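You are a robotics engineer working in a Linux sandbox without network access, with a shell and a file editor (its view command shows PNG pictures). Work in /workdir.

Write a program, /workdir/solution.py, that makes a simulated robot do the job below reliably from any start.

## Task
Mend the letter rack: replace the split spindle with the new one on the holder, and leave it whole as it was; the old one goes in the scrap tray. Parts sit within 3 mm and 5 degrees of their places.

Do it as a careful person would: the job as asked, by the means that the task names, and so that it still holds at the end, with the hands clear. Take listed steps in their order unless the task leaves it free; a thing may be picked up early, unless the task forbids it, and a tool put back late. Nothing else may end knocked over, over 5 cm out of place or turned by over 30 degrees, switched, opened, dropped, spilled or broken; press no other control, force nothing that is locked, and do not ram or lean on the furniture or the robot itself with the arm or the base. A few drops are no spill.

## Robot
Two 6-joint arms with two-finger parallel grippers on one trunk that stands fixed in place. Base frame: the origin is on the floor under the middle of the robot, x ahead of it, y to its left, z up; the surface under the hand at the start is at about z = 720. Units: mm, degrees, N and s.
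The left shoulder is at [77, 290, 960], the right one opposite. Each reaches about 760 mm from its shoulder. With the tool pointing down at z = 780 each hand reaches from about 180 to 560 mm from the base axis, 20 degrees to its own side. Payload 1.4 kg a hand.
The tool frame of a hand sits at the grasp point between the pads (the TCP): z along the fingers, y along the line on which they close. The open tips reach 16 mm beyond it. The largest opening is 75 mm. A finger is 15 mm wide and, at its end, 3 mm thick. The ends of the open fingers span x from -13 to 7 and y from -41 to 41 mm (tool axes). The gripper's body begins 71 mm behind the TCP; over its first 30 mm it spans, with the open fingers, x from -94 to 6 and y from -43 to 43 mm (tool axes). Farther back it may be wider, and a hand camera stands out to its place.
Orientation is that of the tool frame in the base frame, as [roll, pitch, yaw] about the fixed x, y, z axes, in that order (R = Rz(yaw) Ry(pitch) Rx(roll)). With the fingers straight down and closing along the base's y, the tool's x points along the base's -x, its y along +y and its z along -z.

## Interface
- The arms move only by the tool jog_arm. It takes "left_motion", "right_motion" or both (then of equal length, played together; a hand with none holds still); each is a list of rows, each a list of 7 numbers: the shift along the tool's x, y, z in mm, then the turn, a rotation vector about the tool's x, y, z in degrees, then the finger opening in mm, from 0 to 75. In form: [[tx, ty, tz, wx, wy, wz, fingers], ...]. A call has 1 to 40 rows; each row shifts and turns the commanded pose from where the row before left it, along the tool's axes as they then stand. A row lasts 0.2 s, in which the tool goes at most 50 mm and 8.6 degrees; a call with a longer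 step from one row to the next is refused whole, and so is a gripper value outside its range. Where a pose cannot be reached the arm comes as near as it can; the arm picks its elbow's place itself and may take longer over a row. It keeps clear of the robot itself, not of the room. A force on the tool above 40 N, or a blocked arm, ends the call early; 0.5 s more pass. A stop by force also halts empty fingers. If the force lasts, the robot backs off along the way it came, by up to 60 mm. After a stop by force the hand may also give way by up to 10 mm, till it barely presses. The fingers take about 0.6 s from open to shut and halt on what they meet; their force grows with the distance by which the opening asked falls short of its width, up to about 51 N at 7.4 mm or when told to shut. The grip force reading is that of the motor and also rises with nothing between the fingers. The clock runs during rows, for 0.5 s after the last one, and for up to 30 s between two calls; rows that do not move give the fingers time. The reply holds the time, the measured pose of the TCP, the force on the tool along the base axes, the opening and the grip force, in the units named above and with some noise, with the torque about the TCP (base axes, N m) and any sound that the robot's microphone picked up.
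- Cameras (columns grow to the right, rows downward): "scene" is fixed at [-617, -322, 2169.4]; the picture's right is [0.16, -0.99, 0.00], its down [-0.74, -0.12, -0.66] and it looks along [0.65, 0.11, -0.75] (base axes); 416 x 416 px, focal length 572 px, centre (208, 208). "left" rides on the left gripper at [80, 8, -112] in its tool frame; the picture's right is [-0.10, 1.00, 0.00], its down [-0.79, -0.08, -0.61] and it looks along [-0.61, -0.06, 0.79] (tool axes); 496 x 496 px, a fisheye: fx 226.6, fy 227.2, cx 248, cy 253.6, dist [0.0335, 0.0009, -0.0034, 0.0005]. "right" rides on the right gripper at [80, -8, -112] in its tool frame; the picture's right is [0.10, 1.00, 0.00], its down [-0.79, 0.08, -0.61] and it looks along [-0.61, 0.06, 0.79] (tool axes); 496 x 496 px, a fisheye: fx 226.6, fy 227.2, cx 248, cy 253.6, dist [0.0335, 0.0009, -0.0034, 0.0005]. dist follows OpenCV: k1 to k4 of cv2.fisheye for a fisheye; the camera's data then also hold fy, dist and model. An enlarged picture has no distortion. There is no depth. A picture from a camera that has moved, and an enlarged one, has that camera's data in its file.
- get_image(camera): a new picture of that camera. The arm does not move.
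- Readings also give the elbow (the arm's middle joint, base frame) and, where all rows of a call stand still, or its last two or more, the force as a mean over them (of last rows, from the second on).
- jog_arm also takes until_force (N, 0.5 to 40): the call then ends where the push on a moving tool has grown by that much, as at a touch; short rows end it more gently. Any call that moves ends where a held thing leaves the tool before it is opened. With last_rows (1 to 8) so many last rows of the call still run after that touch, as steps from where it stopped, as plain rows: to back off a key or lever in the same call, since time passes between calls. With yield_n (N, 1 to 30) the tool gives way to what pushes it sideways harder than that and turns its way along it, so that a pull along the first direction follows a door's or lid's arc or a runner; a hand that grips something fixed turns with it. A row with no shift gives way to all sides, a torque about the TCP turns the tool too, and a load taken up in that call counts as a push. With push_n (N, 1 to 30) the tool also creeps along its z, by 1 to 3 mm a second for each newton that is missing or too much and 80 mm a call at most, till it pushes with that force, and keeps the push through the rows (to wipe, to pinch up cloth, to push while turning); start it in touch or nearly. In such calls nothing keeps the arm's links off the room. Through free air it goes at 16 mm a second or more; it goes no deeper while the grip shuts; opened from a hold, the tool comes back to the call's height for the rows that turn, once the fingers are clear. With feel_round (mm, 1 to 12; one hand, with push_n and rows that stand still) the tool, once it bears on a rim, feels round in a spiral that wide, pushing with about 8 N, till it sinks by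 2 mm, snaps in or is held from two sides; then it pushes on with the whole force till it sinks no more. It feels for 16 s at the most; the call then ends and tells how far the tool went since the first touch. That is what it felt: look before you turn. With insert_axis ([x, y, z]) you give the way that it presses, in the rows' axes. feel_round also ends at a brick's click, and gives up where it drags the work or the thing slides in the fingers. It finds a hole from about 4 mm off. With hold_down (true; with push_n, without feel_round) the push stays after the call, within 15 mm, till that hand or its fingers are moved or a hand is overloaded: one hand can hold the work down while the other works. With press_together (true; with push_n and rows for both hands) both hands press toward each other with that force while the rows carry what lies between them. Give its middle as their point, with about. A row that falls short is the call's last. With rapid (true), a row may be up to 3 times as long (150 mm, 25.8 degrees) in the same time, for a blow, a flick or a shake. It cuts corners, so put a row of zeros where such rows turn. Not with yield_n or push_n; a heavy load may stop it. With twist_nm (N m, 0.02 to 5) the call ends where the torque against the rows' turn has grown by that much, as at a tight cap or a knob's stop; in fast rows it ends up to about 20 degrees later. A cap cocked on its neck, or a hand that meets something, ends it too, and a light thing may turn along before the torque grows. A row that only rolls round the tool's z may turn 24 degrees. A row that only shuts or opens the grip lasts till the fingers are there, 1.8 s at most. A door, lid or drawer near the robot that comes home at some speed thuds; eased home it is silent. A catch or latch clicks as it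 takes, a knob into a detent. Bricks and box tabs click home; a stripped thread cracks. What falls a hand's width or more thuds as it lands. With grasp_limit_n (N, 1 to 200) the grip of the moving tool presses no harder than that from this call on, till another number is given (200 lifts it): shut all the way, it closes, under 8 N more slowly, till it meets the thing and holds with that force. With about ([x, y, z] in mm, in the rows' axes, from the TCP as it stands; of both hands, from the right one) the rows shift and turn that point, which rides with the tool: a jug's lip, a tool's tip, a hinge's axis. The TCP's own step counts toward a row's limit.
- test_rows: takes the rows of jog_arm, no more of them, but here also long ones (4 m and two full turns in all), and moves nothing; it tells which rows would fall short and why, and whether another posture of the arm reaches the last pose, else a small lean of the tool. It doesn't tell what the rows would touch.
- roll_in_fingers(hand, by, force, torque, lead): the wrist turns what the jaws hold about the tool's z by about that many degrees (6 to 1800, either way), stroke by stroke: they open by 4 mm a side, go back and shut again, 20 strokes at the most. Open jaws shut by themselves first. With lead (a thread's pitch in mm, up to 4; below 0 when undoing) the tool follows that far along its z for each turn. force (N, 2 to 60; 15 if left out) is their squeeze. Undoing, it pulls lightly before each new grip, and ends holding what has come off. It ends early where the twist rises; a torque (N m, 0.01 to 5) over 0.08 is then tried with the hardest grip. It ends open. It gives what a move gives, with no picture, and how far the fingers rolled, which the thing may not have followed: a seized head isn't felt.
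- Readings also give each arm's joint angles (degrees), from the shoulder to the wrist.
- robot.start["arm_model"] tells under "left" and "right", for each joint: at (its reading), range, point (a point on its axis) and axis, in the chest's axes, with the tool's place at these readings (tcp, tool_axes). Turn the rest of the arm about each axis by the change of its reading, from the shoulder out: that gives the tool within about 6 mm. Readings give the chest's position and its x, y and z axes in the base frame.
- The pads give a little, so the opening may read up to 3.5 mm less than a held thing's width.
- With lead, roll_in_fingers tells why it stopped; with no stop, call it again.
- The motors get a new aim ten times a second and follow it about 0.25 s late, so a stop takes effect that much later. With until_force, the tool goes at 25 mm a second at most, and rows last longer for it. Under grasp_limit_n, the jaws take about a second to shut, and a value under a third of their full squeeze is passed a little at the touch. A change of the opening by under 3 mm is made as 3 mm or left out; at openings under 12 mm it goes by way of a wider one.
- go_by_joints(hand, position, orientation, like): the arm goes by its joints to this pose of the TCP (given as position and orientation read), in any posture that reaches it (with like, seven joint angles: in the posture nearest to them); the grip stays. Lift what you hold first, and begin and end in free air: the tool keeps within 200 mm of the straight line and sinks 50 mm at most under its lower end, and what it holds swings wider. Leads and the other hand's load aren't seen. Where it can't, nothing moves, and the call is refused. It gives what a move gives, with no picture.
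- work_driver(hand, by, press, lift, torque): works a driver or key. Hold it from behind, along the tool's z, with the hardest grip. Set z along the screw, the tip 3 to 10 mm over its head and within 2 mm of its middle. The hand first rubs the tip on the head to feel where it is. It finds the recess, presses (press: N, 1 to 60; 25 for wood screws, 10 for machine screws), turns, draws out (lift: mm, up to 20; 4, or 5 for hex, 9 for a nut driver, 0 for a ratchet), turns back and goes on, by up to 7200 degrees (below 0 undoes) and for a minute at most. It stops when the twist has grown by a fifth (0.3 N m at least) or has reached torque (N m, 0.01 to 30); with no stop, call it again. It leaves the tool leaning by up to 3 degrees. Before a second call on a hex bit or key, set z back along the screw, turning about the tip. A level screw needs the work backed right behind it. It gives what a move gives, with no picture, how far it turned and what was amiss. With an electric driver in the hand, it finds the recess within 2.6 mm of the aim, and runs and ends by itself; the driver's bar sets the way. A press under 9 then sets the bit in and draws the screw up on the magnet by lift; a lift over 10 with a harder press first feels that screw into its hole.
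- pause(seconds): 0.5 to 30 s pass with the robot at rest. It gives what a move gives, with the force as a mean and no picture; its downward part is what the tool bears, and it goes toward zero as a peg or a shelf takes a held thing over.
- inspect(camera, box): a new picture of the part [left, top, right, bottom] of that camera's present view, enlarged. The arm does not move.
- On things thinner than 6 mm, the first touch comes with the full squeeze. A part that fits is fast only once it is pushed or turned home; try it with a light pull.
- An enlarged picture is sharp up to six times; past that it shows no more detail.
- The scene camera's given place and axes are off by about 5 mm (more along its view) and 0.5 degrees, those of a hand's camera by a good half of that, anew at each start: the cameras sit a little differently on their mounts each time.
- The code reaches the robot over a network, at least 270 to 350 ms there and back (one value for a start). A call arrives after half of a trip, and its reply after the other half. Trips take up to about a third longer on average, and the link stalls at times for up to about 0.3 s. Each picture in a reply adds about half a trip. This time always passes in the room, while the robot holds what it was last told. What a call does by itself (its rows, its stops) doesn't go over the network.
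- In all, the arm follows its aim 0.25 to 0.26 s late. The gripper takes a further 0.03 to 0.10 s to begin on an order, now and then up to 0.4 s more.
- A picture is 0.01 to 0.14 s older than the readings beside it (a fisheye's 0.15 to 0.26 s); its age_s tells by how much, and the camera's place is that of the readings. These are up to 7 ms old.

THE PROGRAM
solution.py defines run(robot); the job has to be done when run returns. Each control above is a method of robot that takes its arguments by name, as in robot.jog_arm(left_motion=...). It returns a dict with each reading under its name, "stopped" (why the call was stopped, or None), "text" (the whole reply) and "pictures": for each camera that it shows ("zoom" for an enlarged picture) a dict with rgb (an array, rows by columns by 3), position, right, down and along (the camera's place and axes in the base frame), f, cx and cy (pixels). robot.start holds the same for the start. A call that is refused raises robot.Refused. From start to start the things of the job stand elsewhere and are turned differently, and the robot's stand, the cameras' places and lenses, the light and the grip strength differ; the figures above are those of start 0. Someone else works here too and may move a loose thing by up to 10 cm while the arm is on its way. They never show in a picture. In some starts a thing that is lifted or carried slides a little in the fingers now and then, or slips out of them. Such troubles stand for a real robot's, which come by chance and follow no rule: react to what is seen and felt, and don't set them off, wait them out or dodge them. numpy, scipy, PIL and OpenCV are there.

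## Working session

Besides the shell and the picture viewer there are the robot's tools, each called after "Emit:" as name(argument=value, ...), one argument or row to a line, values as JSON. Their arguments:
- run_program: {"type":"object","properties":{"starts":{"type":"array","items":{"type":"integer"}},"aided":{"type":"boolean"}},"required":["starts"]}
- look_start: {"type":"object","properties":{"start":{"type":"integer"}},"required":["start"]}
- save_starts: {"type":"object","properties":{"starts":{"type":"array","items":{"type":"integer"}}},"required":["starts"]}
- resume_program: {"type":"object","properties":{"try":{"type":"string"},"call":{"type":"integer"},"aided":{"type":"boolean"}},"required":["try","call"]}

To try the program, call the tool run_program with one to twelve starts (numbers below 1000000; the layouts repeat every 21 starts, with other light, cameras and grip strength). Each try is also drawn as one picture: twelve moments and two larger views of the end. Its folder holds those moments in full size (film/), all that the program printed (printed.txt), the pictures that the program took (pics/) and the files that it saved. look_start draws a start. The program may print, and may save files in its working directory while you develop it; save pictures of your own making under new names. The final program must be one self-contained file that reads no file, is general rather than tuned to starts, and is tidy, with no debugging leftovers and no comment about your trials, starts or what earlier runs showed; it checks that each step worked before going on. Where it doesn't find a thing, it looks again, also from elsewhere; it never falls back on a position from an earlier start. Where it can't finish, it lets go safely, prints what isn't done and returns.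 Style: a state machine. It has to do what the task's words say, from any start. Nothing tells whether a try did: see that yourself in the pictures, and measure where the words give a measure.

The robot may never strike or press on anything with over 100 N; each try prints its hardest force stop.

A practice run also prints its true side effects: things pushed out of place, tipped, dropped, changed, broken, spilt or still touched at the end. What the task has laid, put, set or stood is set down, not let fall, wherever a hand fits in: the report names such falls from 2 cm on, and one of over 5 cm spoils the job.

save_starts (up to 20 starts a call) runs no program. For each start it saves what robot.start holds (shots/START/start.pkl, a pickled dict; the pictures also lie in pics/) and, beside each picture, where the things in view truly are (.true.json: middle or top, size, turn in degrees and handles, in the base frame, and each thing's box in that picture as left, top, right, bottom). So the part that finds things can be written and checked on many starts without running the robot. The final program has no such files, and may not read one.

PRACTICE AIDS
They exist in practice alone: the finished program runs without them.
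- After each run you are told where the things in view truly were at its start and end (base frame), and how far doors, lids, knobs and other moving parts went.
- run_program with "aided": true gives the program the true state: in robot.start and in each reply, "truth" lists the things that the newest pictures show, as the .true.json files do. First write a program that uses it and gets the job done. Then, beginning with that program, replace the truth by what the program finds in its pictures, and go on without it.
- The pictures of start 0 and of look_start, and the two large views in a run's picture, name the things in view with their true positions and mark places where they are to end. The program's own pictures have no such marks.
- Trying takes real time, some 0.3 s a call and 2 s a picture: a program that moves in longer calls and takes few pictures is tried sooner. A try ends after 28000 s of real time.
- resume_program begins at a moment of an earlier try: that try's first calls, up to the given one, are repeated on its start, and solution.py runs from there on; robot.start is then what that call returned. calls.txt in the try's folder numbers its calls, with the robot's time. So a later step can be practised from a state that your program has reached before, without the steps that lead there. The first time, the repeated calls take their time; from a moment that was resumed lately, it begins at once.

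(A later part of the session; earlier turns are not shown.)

```bash
cd /workdir; cat src/10_geom.py src/20_solids.py src/25_kinematics.py src/30_models.py
```

```text
import enum
import functools
import itertools
import re

import cv2
import numpy as np
from scipy.spatial import ConvexHull
from scipy.spatial.distance import cdist
from scipy.spatial.transform import Rotation

# ----------------------------------------------------------------------------
# Poses: 4 x 4 matrices, millimetres and degrees
# ----------------------------------------------------------------------------

UP = np.array([0.0, 0.0, 1.0])


def rot(vector):
    """Rotation matrix of a rotation vector."""
    return cv2.Rodrigues(np.radians(np.asarray(vector, float)))[0]


def rotvec(matrix):
    return np.degrees(Rotation.from_matrix(matrix[..., :3, :3]).as_rotvec())


def nearest_rotation(axes):
    return Rotation.from_matrix(np.array(axes, float).T).as_matrix()


def pose(point=(0, 0, 0), rotation=None):
    T = np.eye(4)
    T[:3, 3] = point
    if rotation is not None:
        T[:3, :3] = rotation
    return T


def turned(vector):
    return pose(rotation=rot(vector))


def flat_poses(spots, yaws, z):
    """Level poses at height z, for every spot (x, y) with every yaw."""
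    poses = np.tile([pose([0, 0, z], rot([0, 0, yaw])) for yaw in yaws], (len(spots), 1, 1, 1))
    poses[..., :2, 3] = np.asarray(spots)[:, None]
    return poses.reshape(-1, 4, 4)


def grid(xs, ys):
    return np.stack(np.meshgrid(xs, ys, indexing="ij"), -1).reshape(-1, 2).astype(float)


def inverse(T):
    return pose(-T[:3, :3].T @ T[:3, 3], T[:3, :3].T)


def apply(T, points):
    """Points moved by one pose, or by each of a stack of poses."""
    points = np.asarray(points, float)
    shift = T[..., None, :3, 3] if points.ndim > 1 else T[..., :3, 3]
    return points @ np.swapaxes(T[..., :3, :3], -1, -2) + shift


def shifted(T, shift):
    return pose(shift) @ T


def norm(vectors):
    return np.sqrt(np.einsum("...i,...i", vectors, vectors))


def unit(vectors):
    return vectors / np.maximum(norm(vectors)[..., None], 1e-9)


def turn_between(A, B):
    """The angle between the orientations of poses."""
    return np.degrees(np.arccos(np.clip(((A[..., :3, :3] * B[..., :3, :3]).sum((-1, -2)) - 1) / 2, -1, 1)))


def between(A, B, part):
    """The pose that lies some part of the way from A to B."""
    return pose(A[:3, 3] + part * (B - A)[:3, 3], rot(part * rotvec(B @ inverse(A))) @ A[:3, :3])


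def line(A, B, count):
    """That many evenly spaced poses after A, the last of them B."""
    return np.array([between(A, B, part) for part in np.arange(1, count + 1) / count])


def heading(vector):
    return float(np.degrees(np.arctan2(vector[1], vector[0])))


def lean(T):
    """Angle between a pose's z axis and the vertical."""
    return float(np.degrees(np.arccos(np.clip(T[2, 2], -1, 1))))


def turn_onto(a, b):
    """The smallest rotation that takes direction a to direction b."""
    axis = np.cross(a, b)
    return rot(unit(axis) * np.degrees(np.arctan2(norm(axis), a @ b)))


class Frame:
    """A pose that may ride on another one."""

    def __init__(self, local=None, parent=None):
        self.local = np.eye(4) if local is None else local
        self.parent = parent

    @property
    def world(self):
        return self.local if self.parent is None else self.parent.world @ self.local

    @property
    def point(self):
        return self.world[:3, 3]

    def state(self):
        return self.local

    def adjust(self, state, change):
        """Sets the frame to an earlier state, changed along and about its parent's axes."""
        self.local = pose(state[:3, 3] + change[:3], rot(change[3:]) @ state[:3, :3])

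    def ride_on(self, parent):
        world = self.world
        self.parent = parent
        self.local = world if parent is None else inverse(parent.world) @ world


# ----------------------------------------------------------------------------
# Solids, for seeing and for keeping clear
# ----------------------------------------------------------------------------

TABLE, DARK, PALE, GREY, RED, PAPER, OTHER, WORN, HOLE = range(9)


class Block:
    """The convex hull of some corners."""

    def __init__(self, corners, colour):
        corners = np.asarray(corners, float)
        hull = ConvexHull(corners)
        self.colour = colour
        self.planes = np.unique(hull.equations.round(6), axis=0)
        edges = []
        for i, neighbours in enumerate(hull.neighbors):
            for j in neighbours[neighbours > i]:
                if hull.equations[i, :3] @ hull.equations[j, :3] < 0.9999:
                    ends = corners[np.intersect1d(hull.simplices[i], hull.simplices[j])]
                    edges.append((ends, hull.equations[[i, j]]))
        self.edges = np.array([ends for ends, _ in edges])
        self.sides = np.array([sides for _, sides in edges])
        self.cloud = np.unique(np.concatenate(
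            [np.linspace(a, b, 2 + int(norm(b - a) / 60)) for a, b in self.edges]).round(3), axis=0)

    @classmethod
    def box(cls, xs, ys, zs, colour):
        return cls(list(itertools.product(xs, ys, zs)), colour)

    def hit(self, eye, rays):
        """Distance along each ray to the surface, infinite for a miss."""
        rate = rays @ self.planes[:, :3].T
        reach = -(self.planes[:, :3] @ eye + self.planes[:, 3]) / np.where(rate == 0, 1e-12, rate)
        enter = np.where(rate < 0, reach, -np.inf).max(1)
        leave = np.where(rate >= 0, reach, np.inf).min(1)
        return np.where((enter < leave) & (enter > 0), enter, np.inf)

    def outline(self, eye):
        """Line pieces that may show as edges from the eye."""
        facing = self.sides[..., :3] @ eye + self.sides[..., 3] > 0
        sharp = (self.sides[:, 0, :3] * self.sides[:, 1, :3]).sum(1) < 0.5
        return self.edges[facing.any(1) & (sharp | ~facing.all(1))]

    def distance(self, points):
        return (points @ self.planes[:, :3].T + self.planes[:, 3]).max(-1)


class Turned:
    """A solid of revolution about z, from (height, radius) pairs, moved along x."""

    def __init__(self, profile, colour, x=0.0):
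        self.z, self.r = np.array(profile, float).T
        self.colour = colour
        self.origin = np.array([x, 0.0, 0.0])
        rising = np.diff(self.z) > 0
        self.cones = np.array([self.z[:-1], self.z[1:], self.r[:-1], self.r[1:]])[:, rising]
        self.hull = np.array([[self.z[0]], [self.z[-1]], [self.r.max()], [self.r.max()]])
        self.slopes = np.r_[np.pi / 2, np.arctan2(np.diff(self.r), np.diff(self.z)), -np.pi / 2]
        turn = np.radians(np.arange(0, 361, 15))
        rims = np.stack([np.outer(self.r, np.cos(turn)), np.outer(self.r, np.sin(turn)),
                         np.outer(self.z, np.ones_like(turn))], -1)
        self.rims = np.stack([rims[:, :-1], rims[:, 1:]], 2)
        cloud = np.array([(x + r * np.cos(a), r * np.sin(a), z) for z, r in profile for a in turn[:-1:3]])
        self.cloud = cloud[ConvexHull(cloud).vertices]

    @staticmethod
    def _hit_cones(cones, eye, rays):
        z0, z1, r0, r1 = cones
        rise = np.where(rays[:, 2:] == 0, 1e-12, rays[:, 2:])
        low, high = np.sort([(z0 - eye[2]) / rise, (z1 - eye[2]) / rise], axis=0)
        slope = (r1 - r0) / (z1 - z0)
        radius = r0 + slope * (eye[2] - z0)
        a = (rays[:, :2] ** 2).sum(1)[:, None] - (slope * rise) ** 2
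        b = (rays[:, :2] @ eye[:2])[:, None] - radius * slope * rise
        c = eye[:2] @ eye[:2] - radius ** 2
        square = b * b - a * c
        side = c / (np.sqrt(np.maximum(square, 0)) - b + 1e-12)
        t = np.where((square > 0) & (side >= low) & (side <= high), side, np.inf)
        t = np.where((a * low + 2 * b) * low + c <= 0, low, t)
        return np.where(t > 0, t, np.inf).min(1)

    def hit(self, eye, rays):
        eye = eye - self.origin
        t = self._hit_cones(self.hull, eye, rays)
        near = np.isfinite(t)
        t[near] = self._hit_cones(self.cones, eye, rays[near])
        return t

    def outline(self, eye):
        eye = eye - self.origin
        z0, z1, r0, r1 = self.cones
        cosine = (r0 + (r1 - r0) / (z1 - z0) * (eye[2] - z0)) / max(norm(eye[:2]), 1e-6)
        middles = self.rims.mean(2)
        sight = eye - middles
        outward = (sight * unit(middles * [1, 1, 0])).sum(-1)
        below, above = (outward * np.cos(slope[:, None]) > sight[..., 2] * np.sin(slope[:, None])
                        for slope in (self.slopes[:-1], self.slopes[1:]))
        bend = -np.diff(self.slopes)[:, None]
        pieces = [self.rims[(bend > 0) & (below != above) | (bend > 0.4) & below]]
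        for sign in (1, -1):
            turn = np.arctan2(eye[1], eye[0]) + sign * np.arccos(np.clip(cosine, -1, 1))
            ends = [np.stack([r * np.cos(turn), r * np.sin(turn), z], 1) for z, r in ((z0, r0), (z1, r1))]
            pieces.append(np.stack(ends, 1)[np.abs(cosine) < 1])
        return np.concatenate(pieces) + self.origin

    def distance(self, points):
        points = points - self.origin
        out = norm(points[..., :2]) - np.interp(points[..., 2], self.z, self.r)
        over = np.maximum(self.z[0] - points[..., 2], points[..., 2] - self.z[-1])
        return np.where((out > 0) & (over > 0), np.hypot(out, over), np.maximum(out, over))


class Body(Frame):
    """A rigid thing made of solids."""

    def __init__(self, name, solids, local=None, parent=None):
        super().__init__(local, parent)
        self.name = name
        self.solids = solids
        self.colour = solids[0].colour
        self.cloud = np.concatenate([solid.cloud for solid in solids])
        self.box = np.array([self.cloud.min(0), self.cloud.max(0)])
        self.centre, self.size = self.box.mean(0), norm(self.box[1] - self.box[0])

    @property
    def middle(self):
        return apply(self.world, self.centre)

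    def distance(self, points):
        points = apply(inverse(self.world), points)
        return np.min([solid.distance(points) for solid in self.solids], axis=0)


# ----------------------------------------------------------------------------
# The arms' kinematics
# ----------------------------------------------------------------------------

SIDES = {"left": 1, "right": -1}
JOINTS = [0, 1, 3, 4, 5, 6]
STIFFNESS = np.array([80, 80, 80, 10, 10, 10]) * 1e3 * np.pi / 180  # N mm per degree
MOST_LEAD, MOST_SWING = 20.0, 225.0  # degrees by which a joint's aim may lead it, and mm for the tool's aim
MOST_FORCE = 34.0


def hand_rotation(azimuth, tilt, roll=0.0):
    """Fingers leaning from straight down by tilt towards azimuth; they close level when roll is 0."""
    return rot([0, 0, azimuth]) @ rot([0, -tilt, 0]) @ np.diag([-1.0, 1, -1]) @ rot([0, 0, roll])


class Arm:
    """Forward and inverse kinematics, from the robot's own description of an arm."""

    def __init__(self, start, name):
        model = start["arm_model"][name]
        chest = pose(start["chest position"], np.array(start["chest axes"]).T)
        self.side = SIDES[name]
        self.at = np.array(model["at"])[JOINTS]
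        self.limits = np.array(model["range"])[JOINTS]
        points = apply(chest, np.array(model["point"])[JOINTS])
        axes = unit(np.array(model["axis"])[JOINTS]) @ chest[:3, :3].T
        self.screws = np.zeros((6, 4, 4))
        self.screws[:, :3, :3] = np.cross(np.eye(3), axes[:, None])
        self.screws[:, :3, 3] = np.cross(points, axes)
        self.tool = chest @ pose(model["tcp"], nearest_rotation(model["tool_axes"]))
        square = [0, 0, 90, 90, 90, 0]
        points = np.array([apply(T, point) for T, point in zip(self._links(square), points)])
        self.base = np.r_[points[0, :2], points[1, 2]]
        self.offset = points[1, 0] - points[0, 0]
        self.upper = points[2, 2] - points[1, 2]
        self.fore = (points[3] - points[2])[[0, 2]]
        self.link = points[3, 2] - points[4, 2]
        self.wrist = apply(inverse(self.forward(square)), np.r_[points[5, :2], points[4, 2]])

    def _links(self, angles):
        turns = np.moveaxis(np.radians(angles - self.at), -1, 0)[..., None, None]
        return list(itertools.accumulate((np.eye(4) + np.sin(turn) * screw + (1 - np.cos(turn)) * (screw @ screw)
                                          for turn, screw in zip(turns, self.screws)), np.matmul))

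    def forward(self, angles):
        return self._links(angles)[-1] @ self.tool

    def solve(self, T, errors=0.0):
        """Joint readings for poses, the least room to a joint's end (below 0: out of reach), and the
        places of the elbow, the two wrist joints and the wrist's motor."""
        R = T[..., :3, :3]
        wrist = T[..., :3, 3] + R @ self.wrist - self.base
        out = unit(wrist * [1, 1, 0])
        fingers = R[..., 2]
        pitch = np.arctan2((fingers * out).sum(-1), -fingers[..., 2])
        aside = np.arcsin(np.clip((fingers * np.cross(UP, out)).sum(-1), -1, 1))
        far = norm(wrist[..., :2]) - self.offset - self.link * np.sin(pitch)
        high = wrist[..., 2] + self.link * np.cos(pitch)
        fore = norm(self.fore)
        cosine = (far ** 2 + high ** 2 - self.upper ** 2 - fore ** 2) / (2 * self.upper * fore)
        bend = np.arccos(np.clip(cosine, -1, 1))
        shoulder = np.arctan2(far, high) - np.arctan2(fore * np.sin(bend), self.upper + fore * np.cos(bend))
        elbow = bend + np.arctan2(self.fore[1], self.fore[0])
        axis = out * np.cos(pitch)[..., None] + UP * np.sin(pitch)[..., None]
        roll = np.arctan2((R[..., 1] * axis).sum(-1), -(R[..., 0] * axis).sum(-1))
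        angles = np.degrees(np.stack([
            -self.side * np.arctan2(out[..., 1], out[..., 0]), shoulder, elbow,
            np.pi - pitch - shoulder - elbow, np.pi / 2 + self.side * aside, -self.side * roll], -1)) - errors
        room = np.minimum(angles - self.limits[:, 0], self.limits[:, 1] - angles).min(-1)
        room = np.minimum(room, (np.degrees(bend) - 14) / 2 - 100 * np.maximum(cosine - 1, 0))
        spots = [(self.upper * np.sin(shoulder), self.upper * np.cos(shoulder)), (far, high)]
        joints = [out * (self.offset + a)[..., None] + UP * b[..., None] for a, b in spots]
        return angles, room, np.stack([*joints, wrist, wrist + 62 * axis], -2) + self.base

    def give(self, angles, point, force):
        """How far the joints' aims must lead for the hand to push with a force at a point of the tool."""
        moved = apply(self.forward(angles[..., None, :] + 0.01 * np.eye(7, 6)), point)
        return (moved[..., :6, :] - moved[..., 6:, :]) @ force / np.radians(0.01) / STIFFNESS

    def strength(self, T, way):
        """How hard the fingertips can push upwards (way 1) or downwards (way -1) at poses."""
        angles = self.solve(T)[0]
        lead = self.give(angles, [0, 0, 16], way * UP)
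        room = np.where(lead > 0, self.limits[:, 1] - angles, angles - self.limits[:, 0]) - 3
        swing = norm((self.forward(angles + lead) - self.forward(angles))[..., :3, 3])
        most = (np.minimum(room, MOST_LEAD) / np.maximum(np.abs(lead), 1e-6)).min(-1)
        return np.minimum(np.minimum(most, MOST_SWING / swing), MOST_FORCE)


# ----------------------------------------------------------------------------
# The things of the job. The rack's origin is on the table under its middle
# spindle, with x along the rail and y towards the back board.
# ----------------------------------------------------------------------------

TABLE_Z = 720.0
PITCH = 37.0
POST_X = 74.0
RACK_END = 92.4
BASE_TOP = 17.6
SPINDLE_FOOT = 6.0
RAIL_FOOT, RAIL_TOP, RAIL_END = 78.0, 90.0, 88.9
FINIAL_FOOT = 90.2
HOLDER_FOOT = 10.0
TRAY_FLOOR = 4.0
BALL_Z, BALL_R = 15.1, 10.5

HALF_SPINDLE = [(0, 2.4), (3, 4), (12, 4), (12, 6.5), (15, 6.5), (17, 4.6), (21, 7.2), (25, 4.6), (38, 7.25)]
SPINDLE = HALF_SPINDLE + [(42, 7.5)] + [(84 - z, r) for z, r in HALF_SPINDLE[::-1]]
POST = [(z + SPINDLE_FOOT, r) for z, r in SPINDLE[3:-2]] + [(100, 4), (102, 2.8)]
FINIAL = [(0, 8.2), (2.4, 8.8), (6.3, 6.7)] + [
    (BALL_Z + BALL_R * np.sin(a), BALL_R * np.cos(a)) for a in np.radians(np.linspace(-45, 90, 10))]
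ALL_ROUND = flat_poses([(0, 0)], range(0, 360, 15), 0)

# How far a thing may be off from where it is taken to be: mm along and degrees about x, y and z.
STEADY, FLAT, ASKEW = (2, 2, 0, 0, 0, 2), (5, 5, 0, 0, 0, 5), (5, 5, 5, 6, 6, 5)


class Thing(Body):
    """Something on the table. rests lists how it can lie: a pose, and the yaw after which it looks alike."""

    def __init__(self, name, solids, rests, margin=0.0):
        super().__init__(name, solids)
        self.rests = rests
        self.margin = margin
        self.known = False
        self.spread = STEADY

    @property
    def root(self):
        """The thing that this one sits in, or itself."""
        return self.parent if isinstance(self.parent, Thing) else self

    def sit(self, host, seat):
        self.parent, self.local, self.known = host, seat, True

    def lose(self):
        self.ride_on(None)
        self.known = False


def upright(period):
    return [(np.eye(4), period)]


def make_rack():
    board = [(x, 103.5 - 19.6 * (x / 84.8) ** 2) for x in np.linspace(-84.8, 84.8, 13)]
    board += [(-84.8, BASE_TOP), (84.8, BASE_TOP)]
    return Thing("rack", [Block.box((-RACK_END, RACK_END), (-15.5, 72), (0, BASE_TOP), DARK),
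                          Block([(x, y, z) for x, z in board for y in (57.7, 67.2)], DARK),
                          Turned(POST, DARK, -POST_X), Turned(POST, DARK, POST_X)], upright(360))


def make_holder():
    return Thing("holder", [Block.box((-29.75, 29.75), (-29.75, 29.75), (0, 21.8), PALE)], upright(90))


def make_tray():
    x, y = 74.5, 59.3
    walls = [((-x, x), (side * y, side * (y - 3))) for side in (1, -1)]
    walls += [((side * x, side * (x - 3)), (-y, y)) for side in (1, -1)]
    floor = Block.box((1 - x, x - 1), (1 - y, y - 1), (0, TRAY_FLOOR), RED)
    return Thing("tray", [floor] + [Block.box(xs, ys, (TRAY_FLOOR, 21.3), RED) for xs, ys in walls], upright(180))


def make_leaflet():
    board, foot = [(-96, 0), (-92, 0), (55, 265), (58, 263)], [(-92, 0), (96, 0), (96, 3), (-90, 3)]
    solids = [Block([(x, y, z) for x in (-210, 210) for y, z in section], PAPER) for section in (board, foot)]
    return Thing("leaflet", solids, upright(360), margin=15.0)


def grasp_pose(point, rotation, pad):
    """The tool pose that has its point pad at a point."""
    return pose(np.array(point) - rotation @ pad, rotation)


class Part(Thing):
    """Something to be handled.

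    grasps are (cost, tool pose) in the part's frame, lays (cost, rotation) in which it may be let go on a floor,
    symmetries the poses in which it is the same, and depth how far it slides into its seat.
    """

    def __init__(self, name, solids, rests, grasps, lays, symmetries, depth):
        super().__init__(name, solids, [])
        self.grasps, self.lays, self.symmetries, self.depth = grasps, lays, symmetries, depth
        self.rests = [(self.resting(rotation), period) for rotation, period in rests]
        self.hand, self.origin, self.fallen = None, None, False
        self.spread = FLAT
        size = self.box[1] - self.box[0]
        self.axis = size.argmax()
        reach = np.eye(3)[self.axis] * (size.max() - size[1]) / 2
        centres = np.linspace(self.centre - reach, self.centre + reach, 2 + int(size.max() / 10))
        self.spheres = np.c_[centres, np.full(len(centres), size[1] / 2)]

    def resting(self, rotation):
        """The pose, so turned, in which the part touches the floor with its middle over the origin."""
        middle = rotation @ self.centre
        return pose([-middle[0], -middle[1], -(self.cloud @ rotation[2]).min()], rotation)

    def settled(self, T):
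        """The pose in which the part comes to rest on the table when it is let go in a pose."""
        ups = np.concatenate([(rest @ self.symmetries)[:, 2, :3] for rest, _ in self.rests]) @ T[:3, :3].T
        rotation = turn_onto(ups[ups[:, 2].argmax()], UP) @ T[:3, :3]
        return pose([*apply(T, self.centre)[:2], TABLE_Z]) @ self.resting(rotation)

    def alike(self, T):
        """Of the poses that look like a pose, the one turned least from how the part was last."""
        poses = T @ self.symmetries
        return poses[turn_between(poses, self.world).argmin()]

    def laid(self, spots, lays):
        """The poses, and their costs, of the part in some lays at some level poses."""
        poses = spots[:, None] @ np.array([self.resting(rotation) for _, rotation in lays])
        return poses.reshape(-1, 4, 4), np.tile([float(cost) for cost, _ in lays], len(spots))

    def seen_from(self, grasp):
        """The part's outermost points in the tool frame of a grasp."""
        return apply(inverse(grasp), self.cloud)

    def width(self, grasp):
        return np.ptp(self.seen_from(grasp)[:, 1])

    def opening(self, grasp):
        """The fingers' gap for taking or leaving the part; a narrow one if it has fallen and may lie hemmed in."""
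        return round(self.width(grasp) + (8 if self.fallen else 15))


def every_way(cost, rotation, period=360):
    """Lays that differ only in yaw."""
    return [(cost, rot([0, 0, yaw]) @ rotation) for yaw in range(0, period, 30)]


def awkward(tilt, least, most):
    """The cost of a grasp whose tilt is of use only for a part that has fallen."""
    return 0.0 if least <= tilt <= most else 3.0


def make_finial():
    """If the finial lies hemmed in, it is taken slantwise or end to end, which will do to move it clear."""
    grasps = [(min((tilt / 50) ** 2, 4) + awkward(tilt, -24, 96) + abs(aside) / 40 + 0.4 * (20 < tilt < 50) + cost,
               grasp_pose([0, 0, BALL_Z], hand_rotation(0, tilt) @ rot([aside, 0, 0]), [-2.5, 0, depth]))
              for tilt in range(-132, 144, 12) for aside in (-10, 0, 10) for cost, depth in ((0, 8.5), (3, 11))]
    for slant, roll in itertools.product((-75, -50, -30, 30, 50, 75), range(0, 360, 20)):
        across = rot([slant, 0, 0]) @ hand_rotation(0, roll)
        foot = np.abs(BALL_Z * across[2, 1]) + FINIAL[0][1] * np.cos(np.radians(slant))
        grasps += [(10, grasp_pose([0, 0, BALL_Z], across, [-2, np.sign(across[2, 1]) * (foot - BALL_R) / 2, 10.5]))]
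    rests = [(np.eye(3), 0), (rot([0, 82.3, 0]), 360)]
    lays = [(0, np.eye(3))] + every_way(6, rests[1][0])
    return Part("finial", [Turned(FINIAL, PALE)], rests, grasps, lays, ALL_ROUND, depth=12)


def make_spindle(name, colour):
    grips = [(0.0, 63, [-2, 0, 8.5]), (0.3, 63, [-1, 0, 11]), (0.4, 77, [-2, 0, 9]), (2, 77, [-1, 0, 12]),
             (2, 42, [-1, 0, 11])]
    grasps = [(cost + min(((tilt - 25) / 50) ** 2, 3) + awkward(tilt, -20, 90),
               grasp_pose([0, 0, height], hand_rotation(0, tilt), pad))
              for tilt in range(-130, 150, 10) for cost, height, pad in grips]
    lays = [lay for slope in (0, 15, 25, 35) for lay in every_way((slope / 25) ** 2, rot([0, 90 - slope, 0]))]
    symmetries = np.concatenate([ALL_ROUND, pose([0, 0, 84], rot([0, 180, 0])) @ ALL_ROUND])
    return Part(name, [Turned(SPINDLE, colour)], [(lays[0][1], 180)], grasps, lays, symmetries, depth=12)


def make_rail():
    """If the rail lies on its side, it is taken by its faces and let go tipped over, so that it settles flat."""
    grasps = [((tilt / 45) ** 2 + abs(x) / 80 + (abs(x) > 50) + awkward(tilt, -20, 50),
               grasp_pose([x, 0, 2.5], hand_rotation(0, tilt), [-4.8 if tilt < 0 else 6.4, 0, 16]))
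              for tilt in range(-30, 60, 10) for x in (-84, -65, -45, -25, -5, 15, 35, 55, 76) if x + tilt < 100]
    on_side, symmetries = pose([0, -1.5, 6], rot([-90, 0, 0])), flat_poses([(0, 0)], (0, 180), 0)
    grasps += [(cost + 2, on_side @ spin @ grasp) for cost, grasp in grasps for spin in symmetries]
    rests = [(np.eye(3), 180), (rot([90, 0, 0]), 360)]
    lays = every_way(0, np.eye(3), 180) + every_way(3, rot([40, 0, 0]))
    holes = [Turned([(0.09, 4.5), (11.86, 4.5)], HOLE, x) for x in PITCH * np.arange(-2, 3)]
    return Part("rail", [Block.box((-RAIL_END, RAIL_END), (-9.85, 9.85), (0.1, 11.85), DARK), *holes], rests,
                grasps, lays, symmetries, depth=24)


# ----------------------------------------------------------------------------
# The robot's own shape
# ----------------------------------------------------------------------------

# A finger's sections: z, the x of its back, and the y of its inner and outer face.
FINGER = np.array([(-54, -71, 4, 26.2), (-15, -33.3, 1.3, 9.2), (-5, -24.2, 0.5, 6.4), (3, -17, 0, 5.1),
                   (16, -4.8, 0, 2.8)])
FINGER_FRONT = 6.4


def finger_solids(side):
    rings = [[(x, side * y, z) for x in (FINGER_FRONT, back) for y in faces] for z, back, *faces in FINGER]
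    return [Block(a + b, GREY) for a, b in zip(rings, rings[1:])]


def palm_solids():
    """The gripper behind its fingers: carriage and motor."""
    return [Block.box((-92, FINGER_FRONT), (-45, 45), (-82, -53), GREY),
            Block.box((-76, -14), (-30, 30), (-200, -82), GREY)]


def make_trunk():
    """The beam that carries the arms, with their shoulders."""
    shoulders = [Block.box((25, 125), (y - 50, y + 50), (880, 1020), GREY) for y in (-290, 290)]
    return Thing("trunk", [Block.box((-100, 155), (-420, 420), (820, 880), GREY), *shoulders], [], margin=10.0)


@functools.lru_cache
def tool_spheres(opening, side):
    """Spheres (x, y, z, radius) that fill a hand, the more amply the farther they are from its tips."""
    spheres = []
    for z in (14.6, 10, 4, -3, -11, -20, -31, -44):
        back, inner, outer = (np.interp(z, FINGER[:, 0], column) for column in FINGER.T[1:])
        radius, y = (outer - inner) / 2, (opening + inner + outer) / 2
        count = 2 + int((FINGER_FRONT - back) / (2 * radius + 6))
        spheres += [(x, sign * y, z, radius + (14.6 - z) / 20) for sign in (1, -1)
                    for x in np.linspace(back + radius, FINGER_FRONT - radius, count)]
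    spheres += [(x, y, -77, 26) for x, y in grid((-76, -44, -12), (-27, 0, 27))]
    spheres += [(-44, 0, z, 38) for z in (-110, -140)]
    spheres += [(x, 8 * side, -118, radius) for x, radius in ((5, 15), (30, 15), (55, 15), (82, 24))]
    return np.array(spheres)
```

```bash
cd /workdir; cat src/40_vision.py src/45_search.py
```

```text
# ----------------------------------------------------------------------------
# Seeing: colours, and fitting the solids' outlines to pictures
# ----------------------------------------------------------------------------

# Colour, then mean and spread of its tones. Most colours are the warmer the deeper they lie in the shade.
PALETTE = [
    (TABLE, (-0.30, -0.03, 4.5), (0.09, 0.09, 0.45)),
    (TABLE, (-0.28, -0.05, 3.7), (0.10, 0.15, 0.35)),
    (DARK, (0.21, -0.16, 4.1), (0.08, 0.09, 0.45)),
    (DARK, (0.32, -0.31, 3.7), (0.09, 0.10, 0.50)),
    (DARK, (0.43, -0.50, 3.1), (0.11, 0.13, 0.50)),
    (PALE, (0.10, -0.30, 4.9), (0.06, 0.10, 0.40)),
    (PALE, (0.13, -0.40, 4.1), (0.07, 0.12, 0.50)),
    (GREY, (0.0, -0.03, 3.8), (0.06, 0.08, 0.55)),
    (GREY, (0.03, -0.20, 3.1), (0.08, 0.12, 0.45)),
    (RED, (0.90, -0.22, 4.1), (0.20, 0.15, 0.45)),
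    (RED, (0.58, -0.10, 4.3), (0.15, 0.08, 0.40)),
    (PAPER, (0.03, -0.05, 5.2), (0.05, 0.07, 0.30)),
    (OTHER, (0.12, -0.70, 4.7), (0.07, 0.15, 0.45)),
    (OTHER, (-0.30, -0.55, 4.4), (0.15, 0.20, 0.60)),
]


def tones(rgb):
    """log(red / green), log(blue / green) and log(brightness) of each pixel."""
    logs = np.log(rgb + 2.0)
    return np.stack([logs[..., 0] - logs[..., 1], logs[..., 2] - logs[..., 1], logs.mean(-1)], -1)


def colour_shares(rgb):
    """How likely each pixel is to show each colour. Worn wood looks like several of them, a hole like any."""
    values, shares = tones(rgb), np.zeros(rgb.shape[:-1] + (HOLE + 1,), np.float32)
    for colour, mean, spread in PALETTE:
        off = (((values - np.float32(mean)) / np.float32(spread)) ** 2).sum(-1)
        shares[..., colour] += (1 + off / 8) ** -5.5 / np.prod(spread)
    shares /= shares.sum(-1, keepdims=True)
    shares[..., WORN] = shares[..., GREY] + shares[..., PAPER] + shares[..., PALE] / 2 + shares[..., DARK] / 4
    shares[..., HOLE] = 1
    return shares


class Camera(Frame):
    """A camera's frame, with the gains that take out its colour cast."""

    def __init__(self, local, parent):
        super().__init__(local, parent)
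        self.gains, self.casts = np.ones(3, np.float32), []

    def balance(self, picture):
        """Sets the gains by the table top, as this picture and the earlier ones show it."""
        rgb = np.float32(picture["rgb"][::8, ::8])
        table = rgb[colour_shares(rgb * self.gains)[..., TABLE] > 0.7]
        if len(table) > 100:
            self.casts.append(np.median(tones(table), 0) - PALETTE[0][1])
            red, blue, _ = np.median(self.casts, 0)
            self.gains = np.exp(-np.float32([red, 0, blue]))


def picture_pose(picture):
    return pose(picture["position"], nearest_rotation([picture["right"], picture["down"], picture["along"]]))


class View:
    """A picture with its lens and its camera."""

    def __init__(self, picture, camera):
        self.camera = camera
        self.rgb = cv2.GaussianBlur(np.float32(picture["rgb"]) * camera.gains, (0, 0), 0.7)
        self.size = self.rgb.shape[0]
        self.focal = np.array([picture["f"], picture.get("fy", picture["f"])])
        self.centre = np.array([picture["cx"], picture["cy"]]) - 0.5
        self.dist = picture["dist"] if picture.get("model") == "fisheye" else None
        self._shares = None

    @property
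    def shares(self):
        if self._shares is None:
            self._shares = colour_shares(self.rgb)
        return self._shares

    def _bend(self, angle):
        return angle * np.polyval([*self.dist[::-1], 1], angle * angle)

    def pixels(self, points):
        """Where points of the base frame show."""
        points = apply(inverse(self.camera.world), points)
        if self.dist is None:
            flat = points[..., :2] / np.maximum(points[..., 2:], 1e-3)
        else:
            angle = np.arctan2(norm(points[..., :2]), points[..., 2])
            flat = unit(points[..., :2]) * self._bend(np.minimum(angle, 1.5))[..., None]
        return flat * self.focal + self.centre

    def rays(self, pixels):
        flat = (pixels - self.centre) / self.focal
        if self.dist is None:
            rays = unit(np.concatenate([flat, np.ones_like(flat[..., :1])], -1))
        else:
            angles = np.linspace(0, 1.6, 200)
            angle = np.interp(norm(flat), self._bend(angles), angles)[..., None]
            rays = np.concatenate([unit(flat) * np.sin(angle), np.cos(angle)], -1)
        return rays @ self.camera.world[:3, :3].T

    def inside(self, pixels, margin=2.0):
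        ok = ((pixels > margin) & (pixels < self.size - 1 - margin)).all(-1)
        if self.dist is not None:
            ok &= norm(pixels - self.centre) < 0.52 * self.size - margin
        return ok

    def cast(self, bodies, pixels):
        """Depth, body index and colour of the nearest solid at each pixel (-1: none)."""
        rays = self.rays(pixels)
        depth = np.full(len(rays), np.inf)
        owner, colour = np.full(len(rays), -1), np.full(len(rays), -1)
        for index, body in enumerate(bodies):
            back = inverse(body.world)
            eye, local = apply(back, self.camera.point), rays @ back[:3, :3].T
            for solid in body.solids:
                t = solid.hit(eye, local)
                nearer = t < depth
                depth[nearer], owner[nearer], colour[nearer] = t[nearer], index, solid.colour
        return depth, owner, colour

    def open_pixels(self, hiding):
        """A mask of the pixels that the lens shows and the hiding bodies leave open."""
        mask = np.uint8(self.inside(grid(range(self.size), range(self.size))).reshape(self.size, -1))
        for body in hiding:
            for solid in body.solids:
                points = apply(body.world, solid.cloud)
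                if apply(inverse(self.camera.world), points)[:, 2].min() > 0:
                    cv2.fillConvexPoly(mask, cv2.convexHull(np.int32(self.pixels(points))), 0)
        return mask

    def sample(self, pixels):
        pixels = np.float32(pixels)
        return cv2.remap(self.rgb, pixels[..., 0], pixels[..., 1], cv2.INTER_LINEAR,
                         borderMode=cv2.BORDER_REPLICATE)


class Edges:
    """Points along the visible outline of a body, and the picture's edges near them."""

    SPACING = 3.0

    def __init__(self, view, body, bodies):
        self.view, self.body = view, body
        eye = apply(inverse(body.world), view.camera.point)
        pieces = np.concatenate([solid.outline(eye) for solid in body.solids])
        ends = view.pixels(apply(body.world, pieces))
        run = np.r_[0, np.cumsum(np.minimum(norm(ends[:, 1] - ends[:, 0]), 3 * view.size))]
        spots = np.arange(self.SPACING / 2, run[-1], self.SPACING)
        index = np.searchsorted(run, spots) - 1
        along = pieces[index, 1] - pieces[index, 0]
        points = pieces[index, 0] + along * ((spots - run[index]) / np.diff(run)[index])[:, None]
        world = apply(body.world, points)
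        pixels = view.pixels(world)
        seen = view.inside(pixels, 4)
        points, world, pixels, along = points[seen], world[seen], pixels[seen], along[seen]
        tangent = unit(view.pixels(apply(body.world, points + 0.05 * unit(along))) - pixels)
        normal = np.stack([tangent[:, 1], -tangent[:, 0]], 1)
        hits = view.cast(bodies, np.concatenate([pixels - 0.4 * normal, pixels + 0.4 * normal]))
        depth, owner, colour = (values.reshape(2, -1) for values in hits)
        distance = norm(world - view.camera.point)
        slack = 1.0 + 12 * np.sqrt(distance / view.focal[0]) / 3
        own = (owner == bodies.index(body)) & (np.abs(depth - distance) < slack)
        keep = own.any(0) & (depth.min(0) > distance - slack)
        if isinstance(body.solids[0], Turned):
            keep &= ~own.all(0)
        self.points, self.pixels, self.normal = points[keep], pixels[keep], normal[keep]
        self.colours = colour[:, keep]
        self.scale = view.focal[0] / distance[keep]
        self.clear = (self.colours[0] != self.colours[1]) & (self.colours != HOLE).all(0)
        self.found, self.weight = self.pixels, np.zeros(len(self.points))

    def search(self, reach):
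        """Looks up to reach mm across the outline for an edge with the right colours beside it. Holes are dark."""
        if not len(self.points):
            return
        reach = np.maximum(reach * self.scale, 2.0)
        half = int(min(reach.max(), 70)) + 6
        steps = np.arange(-half, half + 1)
        spots = self.pixels[:, None] + steps[:, None] * self.normal[:, None]
        tangent = self.normal[:, None, ::-1] * [1, -1]
        rgb = sum(self.view.sample(spots + k * tangent) for k in (-1, 0, 1)) / 3
        shares = colour_shares(rgb)
        rows = np.arange(len(spots))
        own = [shares[rows, :, colour] for colour in self.colours]
        sides = [np.where(self.colours[k][:, None] < 0, (1 - own[1 - k] + shares[..., TABLE]) / 2, own[k])
                 for k in (0, 1)]
        before = (sides[0][:, :-8] + sides[0][:, 1:-7] + sides[0][:, 2:-6]) / 3
        after = (sides[1][:, 6:-2] + sides[1][:, 7:-1] + sides[1][:, 8:]) / 3
        change = rgb[:, 2:] - rgb[:, :-2]
        out_of_hole = -np.diff(np.int8(self.colours == HOLE), axis=0).T
        slope = norm(change) * (out_of_hole * change.sum(-1) >= 0)
        left, step, right = slope[:, 2:-4], slope[:, 3:-3], slope[:, 4:-2]
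        steps = steps[4:-4]
        merit = np.sqrt(before * after) * step ** 2 / (step ** 2 + 12.0 ** 2)
        merit *= (step >= left) & (step > right) & self.view.inside(spots[:, 4:-4])
        best = (merit * np.maximum(1.2 - (steps / reach[:, None]) ** 2, 0)).argmax(1)
        left, step, right, merit = (values[rows, best] for values in (left, step, right, merit))
        offset = steps[best] + 0.5 * (left - right) / np.minimum(left - 2 * step + right, -1e-6)
        merit[(np.abs(offset) > 1.1 * reach) | (merit < 0.1)] = 0
        self.found = self.pixels + self.normal * np.where(merit > 0, offset, 0)[:, None]
        self.weight = merit * np.where(self.colours[0] != self.colours[1], 1.0, 0.3)

    def misses(self):
        """Distances from the outline to the edges found, in pixels."""
        return ((self.view.pixels(apply(self.body.world, self.points)) - self.found) * self.normal).sum(1)

    def agreeing(self):
        return (self.weight > 0) & (np.abs(self.misses()) < np.maximum(1.0, 0.6 * self.scale))


class Fit:
    """Moves frames until the outlines of bodies lie on the pictures' edges.

    free maps each frame to how far off it may be: mm along and degrees about its parent's axes.
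    """

    def __init__(self, free):
        self.start = {frame: frame.state() for frame in free}
        self.free = {frame: np.array(spread, float) for frame, spread in free.items()}
        self.values = np.zeros(sum(np.count_nonzero(spread) for spread in self.free.values()))
        self.edges = []

    def follow(self, views, bodies, hiding, reach):
        """Follows the edges up to reach mm away. Things in hiding only cover the bodies."""
        reaches = [reach]
        while reaches[-1] > 1.2:
            reaches.append(reaches[-1] * 0.6)
        for reach in [reach] + reaches + reaches[-1:]:
            self.edges = [Edges(view, body, [*bodies, *hiding]) for view in views for body in bodies]
            self.edges = [edges for edges in self.edges if len(edges.points)]
            for edges in self.edges:
                edges.search(reach)
            if self.edges:
                self._solve(reach)
        return self

    def match(self, edges):
        """Brings the outlines to edges that earlier fits have found, however far off they are."""
        self.edges = edges
        for reach in (200, 100, 50, 20, 10, 5):
            self._solve(reach)

    def undo(self):
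        self._place(0 * self.values)

    def redo(self):
        self._place(self.values)

    def _place(self, values):
        used = 0
        for frame, spread in self.free.items():
            change, count = np.zeros(len(spread)), np.count_nonzero(spread)
            change[spread > 0] = values[used:used + count] * spread[spread > 0]
            frame.adjust(self.start[frame], change)
            used += count

    def _misses(self, values):
        self._place(values)
        return np.concatenate([edges.misses() for edges in self.edges])

    def _solve(self, reach):
        weight = np.concatenate([edges.weight for edges in self.edges])
        scale = np.concatenate([edges.scale for edges in self.edges])
        noise = np.hypot(1.5, 0.6 * scale) * max(1.0, reach / 2)
        misses = self._misses(self.values)
        identity = np.eye(len(self.values))
        slopes = np.stack([self._misses(self.values + 1e-3 * row) - misses for row in identity], 1) / 1e-3
        change = np.zeros(len(self.values))
        for width in np.geomspace(0.6, 0.2, 10):
            off = (misses + slopes @ change) / np.maximum(width * reach * scale, 0.6)
            weighted = slopes.T * (weight / noise ** 2 / (1 + off ** 2) ** 2)
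            change = -np.linalg.solve(weighted @ slopes + identity, weighted @ misses + self.values)
        self.values = self.values + change
        self._place(self.values)

    def weight(self):
        """The weight of all the edges that lie on the outlines, faint ones included."""
        return sum(edges.weight[edges.agreeing()].sum() for edges in self.edges)

    def support(self, *bodies, beyond=0.0):
        """How many points of the bodies' outlines the pictures confirm, and how many they should show.
        Only the points count that lie beyond some distance along a body's x."""
        own = [(edges, edges.clear & (np.abs(edges.points[:, 0]) >= beyond))
               for edges in self.edges if edges.body in bodies]
        return sum((edges.agreeing() & shown).sum() for edges, shown in own), sum(shown.sum() for _, shown in own)

    def share(self, *bodies):
        """The confirmed share of the bodies' outlines; small where little of them shows."""
        confirmed, shown = self.support(*bodies)
        return confirmed / (shown + 4)


class Search:
    """Finds poses in which a group of bodies covers a patch of its colour on the table."""

    CANVAS = 72

    def __init__(self, view, bodies, hiding):
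        self.view = view
        root, colour = inverse(bodies[0].world), bodies[0].colour
        self.clouds = [apply(root @ body.world, solid.cloud)
                       for body in bodies for solid in body.solids if solid.colour == colour]
        grounds = [TABLE, RED, DARK] if colour in (PALE, WORN) else [TABLE]
        ground = view.shares[..., grounds].sum(-1)
        if colour == WORN:
            ground -= view.shares[..., DARK] * view.open_pixels([body for body in hiding if body.colour == DARK])
        hiding = [body for body in hiding if body.colour not in grounds]
        self.odds = (view.shares[..., colour] - ground) * view.open_pixels(hiding)

    def _mean_odds(self, poses, points):
        pixels = np.clip(self.view.pixels(apply(poses, points)).round(), 0, self.view.size - 1).astype(int)
        return self.odds[pixels[..., 1], pixels[..., 0]].mean(-1)

    def contrast(self, poses):
        """How much more the silhouette has of the colour than the band round it, up to 2."""
        pixels = self.view.pixels(apply(poses, np.concatenate(self.clouds))).clip(-3000, 3000)
        cuts = np.cumsum([len(cloud) for cloud in self.clouds])[:-1]
        shape, scores = (self.CANVAS, self.CANVAS), []
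        for spots in pixels:
            low, high = spots.min(0), spots.max(0)
            scale = 0.8 * self.CANVAS / max((high - low).max(), 1.0)
            shift = self.CANVAS / 2 - scale * (low + high) / 2
            odds = cv2.warpAffine(self.odds, np.c_[scale * np.eye(2), shift], shape)
            inside = np.zeros(shape, np.uint8)
            for corners in np.split(np.int32(16 * (spots * scale + shift)), cuts):
                cv2.fillConvexPoly(inside, cv2.convexHull(corners), 1, shift=4)
            band = cv2.dilate(inside, np.ones((11, 11))) - inside
            scores.append(cv2.mean(odds, inside)[0] - cv2.mean(odds, band)[0])
        return np.array(scores)

    def _climb(self, T, step, turn):
        for _ in range(14):
            moves = [(x * step, y * step, 0) for x, y in grid((-1, 0, 1), (-1, 0, 1))]
            poses = [shifted(T, move) for move in moves]
            poses += [pose(T[:3, 3], rot([0, 0, yaw]) @ T[:3, :3]) for yaw in (-turn, turn) if turn]
            scores = self.contrast(np.array(poses))
            if scores.max() <= scores[4]:
                step, turn = step / 2, turn / 2
            T = poses[scores.argmax()]
        return scores.max(), T

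    def find(self, rest, period, area):
        """The best few poses within an area, for bodies that lie as in rest and look alike after a period."""
        cloud = apply(rest, np.concatenate(self.clouds))
        low, high = cloud.min(0), cloud.max(0)
        step = np.sqrt(np.prod((high - low)[:2])) / 5
        spots = grid(*(np.arange(a, b, step) for a, b in area))
        cores = np.concatenate([(3 * part[::max(len(part) // 8, 1)] + part.mean(0)) / 4 for part in self.clouds])
        centres = np.array([part.mean(0) for part in self.clouds]) if self.clouds[1:] else cores
        poses = (flat_poses(spots, [yaw], TABLE_Z) @ rest for yaw in range(0, max(period, 1), 15))
        poses = np.concatenate([some[self._mean_odds(some, centres) > 0.05] for some in poses])
        if not len(poses):
            return []
        around = [(x, y, 0) for x, y in grid(*np.linspace(low - step, high + step, 3).T[:2])]
        around = apply(inverse(rest), np.delete(around, 4, 0))
        merit = self._mean_odds(poses, cores) - self._mean_odds(poses, around)
        poses = poses[np.argsort(-merit)[:400]]
        picked = []
        for T in poses[np.argsort(-self.contrast(poses))]:
            if all(norm(apply(T, self.clouds[0]) - apply(other, self.clouds[0])).mean() > 3 * step
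                   for other in picked):
                picked.append(T)
            if len(picked) == 3:
                break
        if period:
            middle = apply(picked[0] @ inverse(rest), (low + high) / 2)
            picked.append(pose(middle) @ turned([0, 0, period / 2]) @ pose(-middle) @ picked[0])
        found = [self._climb(T, step / 2, 8.0 * (period > 0)) for T in picked]
        return [T for contrast, T in found if contrast > max(0.3, max(best for best, _ in found) - 0.5)]
```

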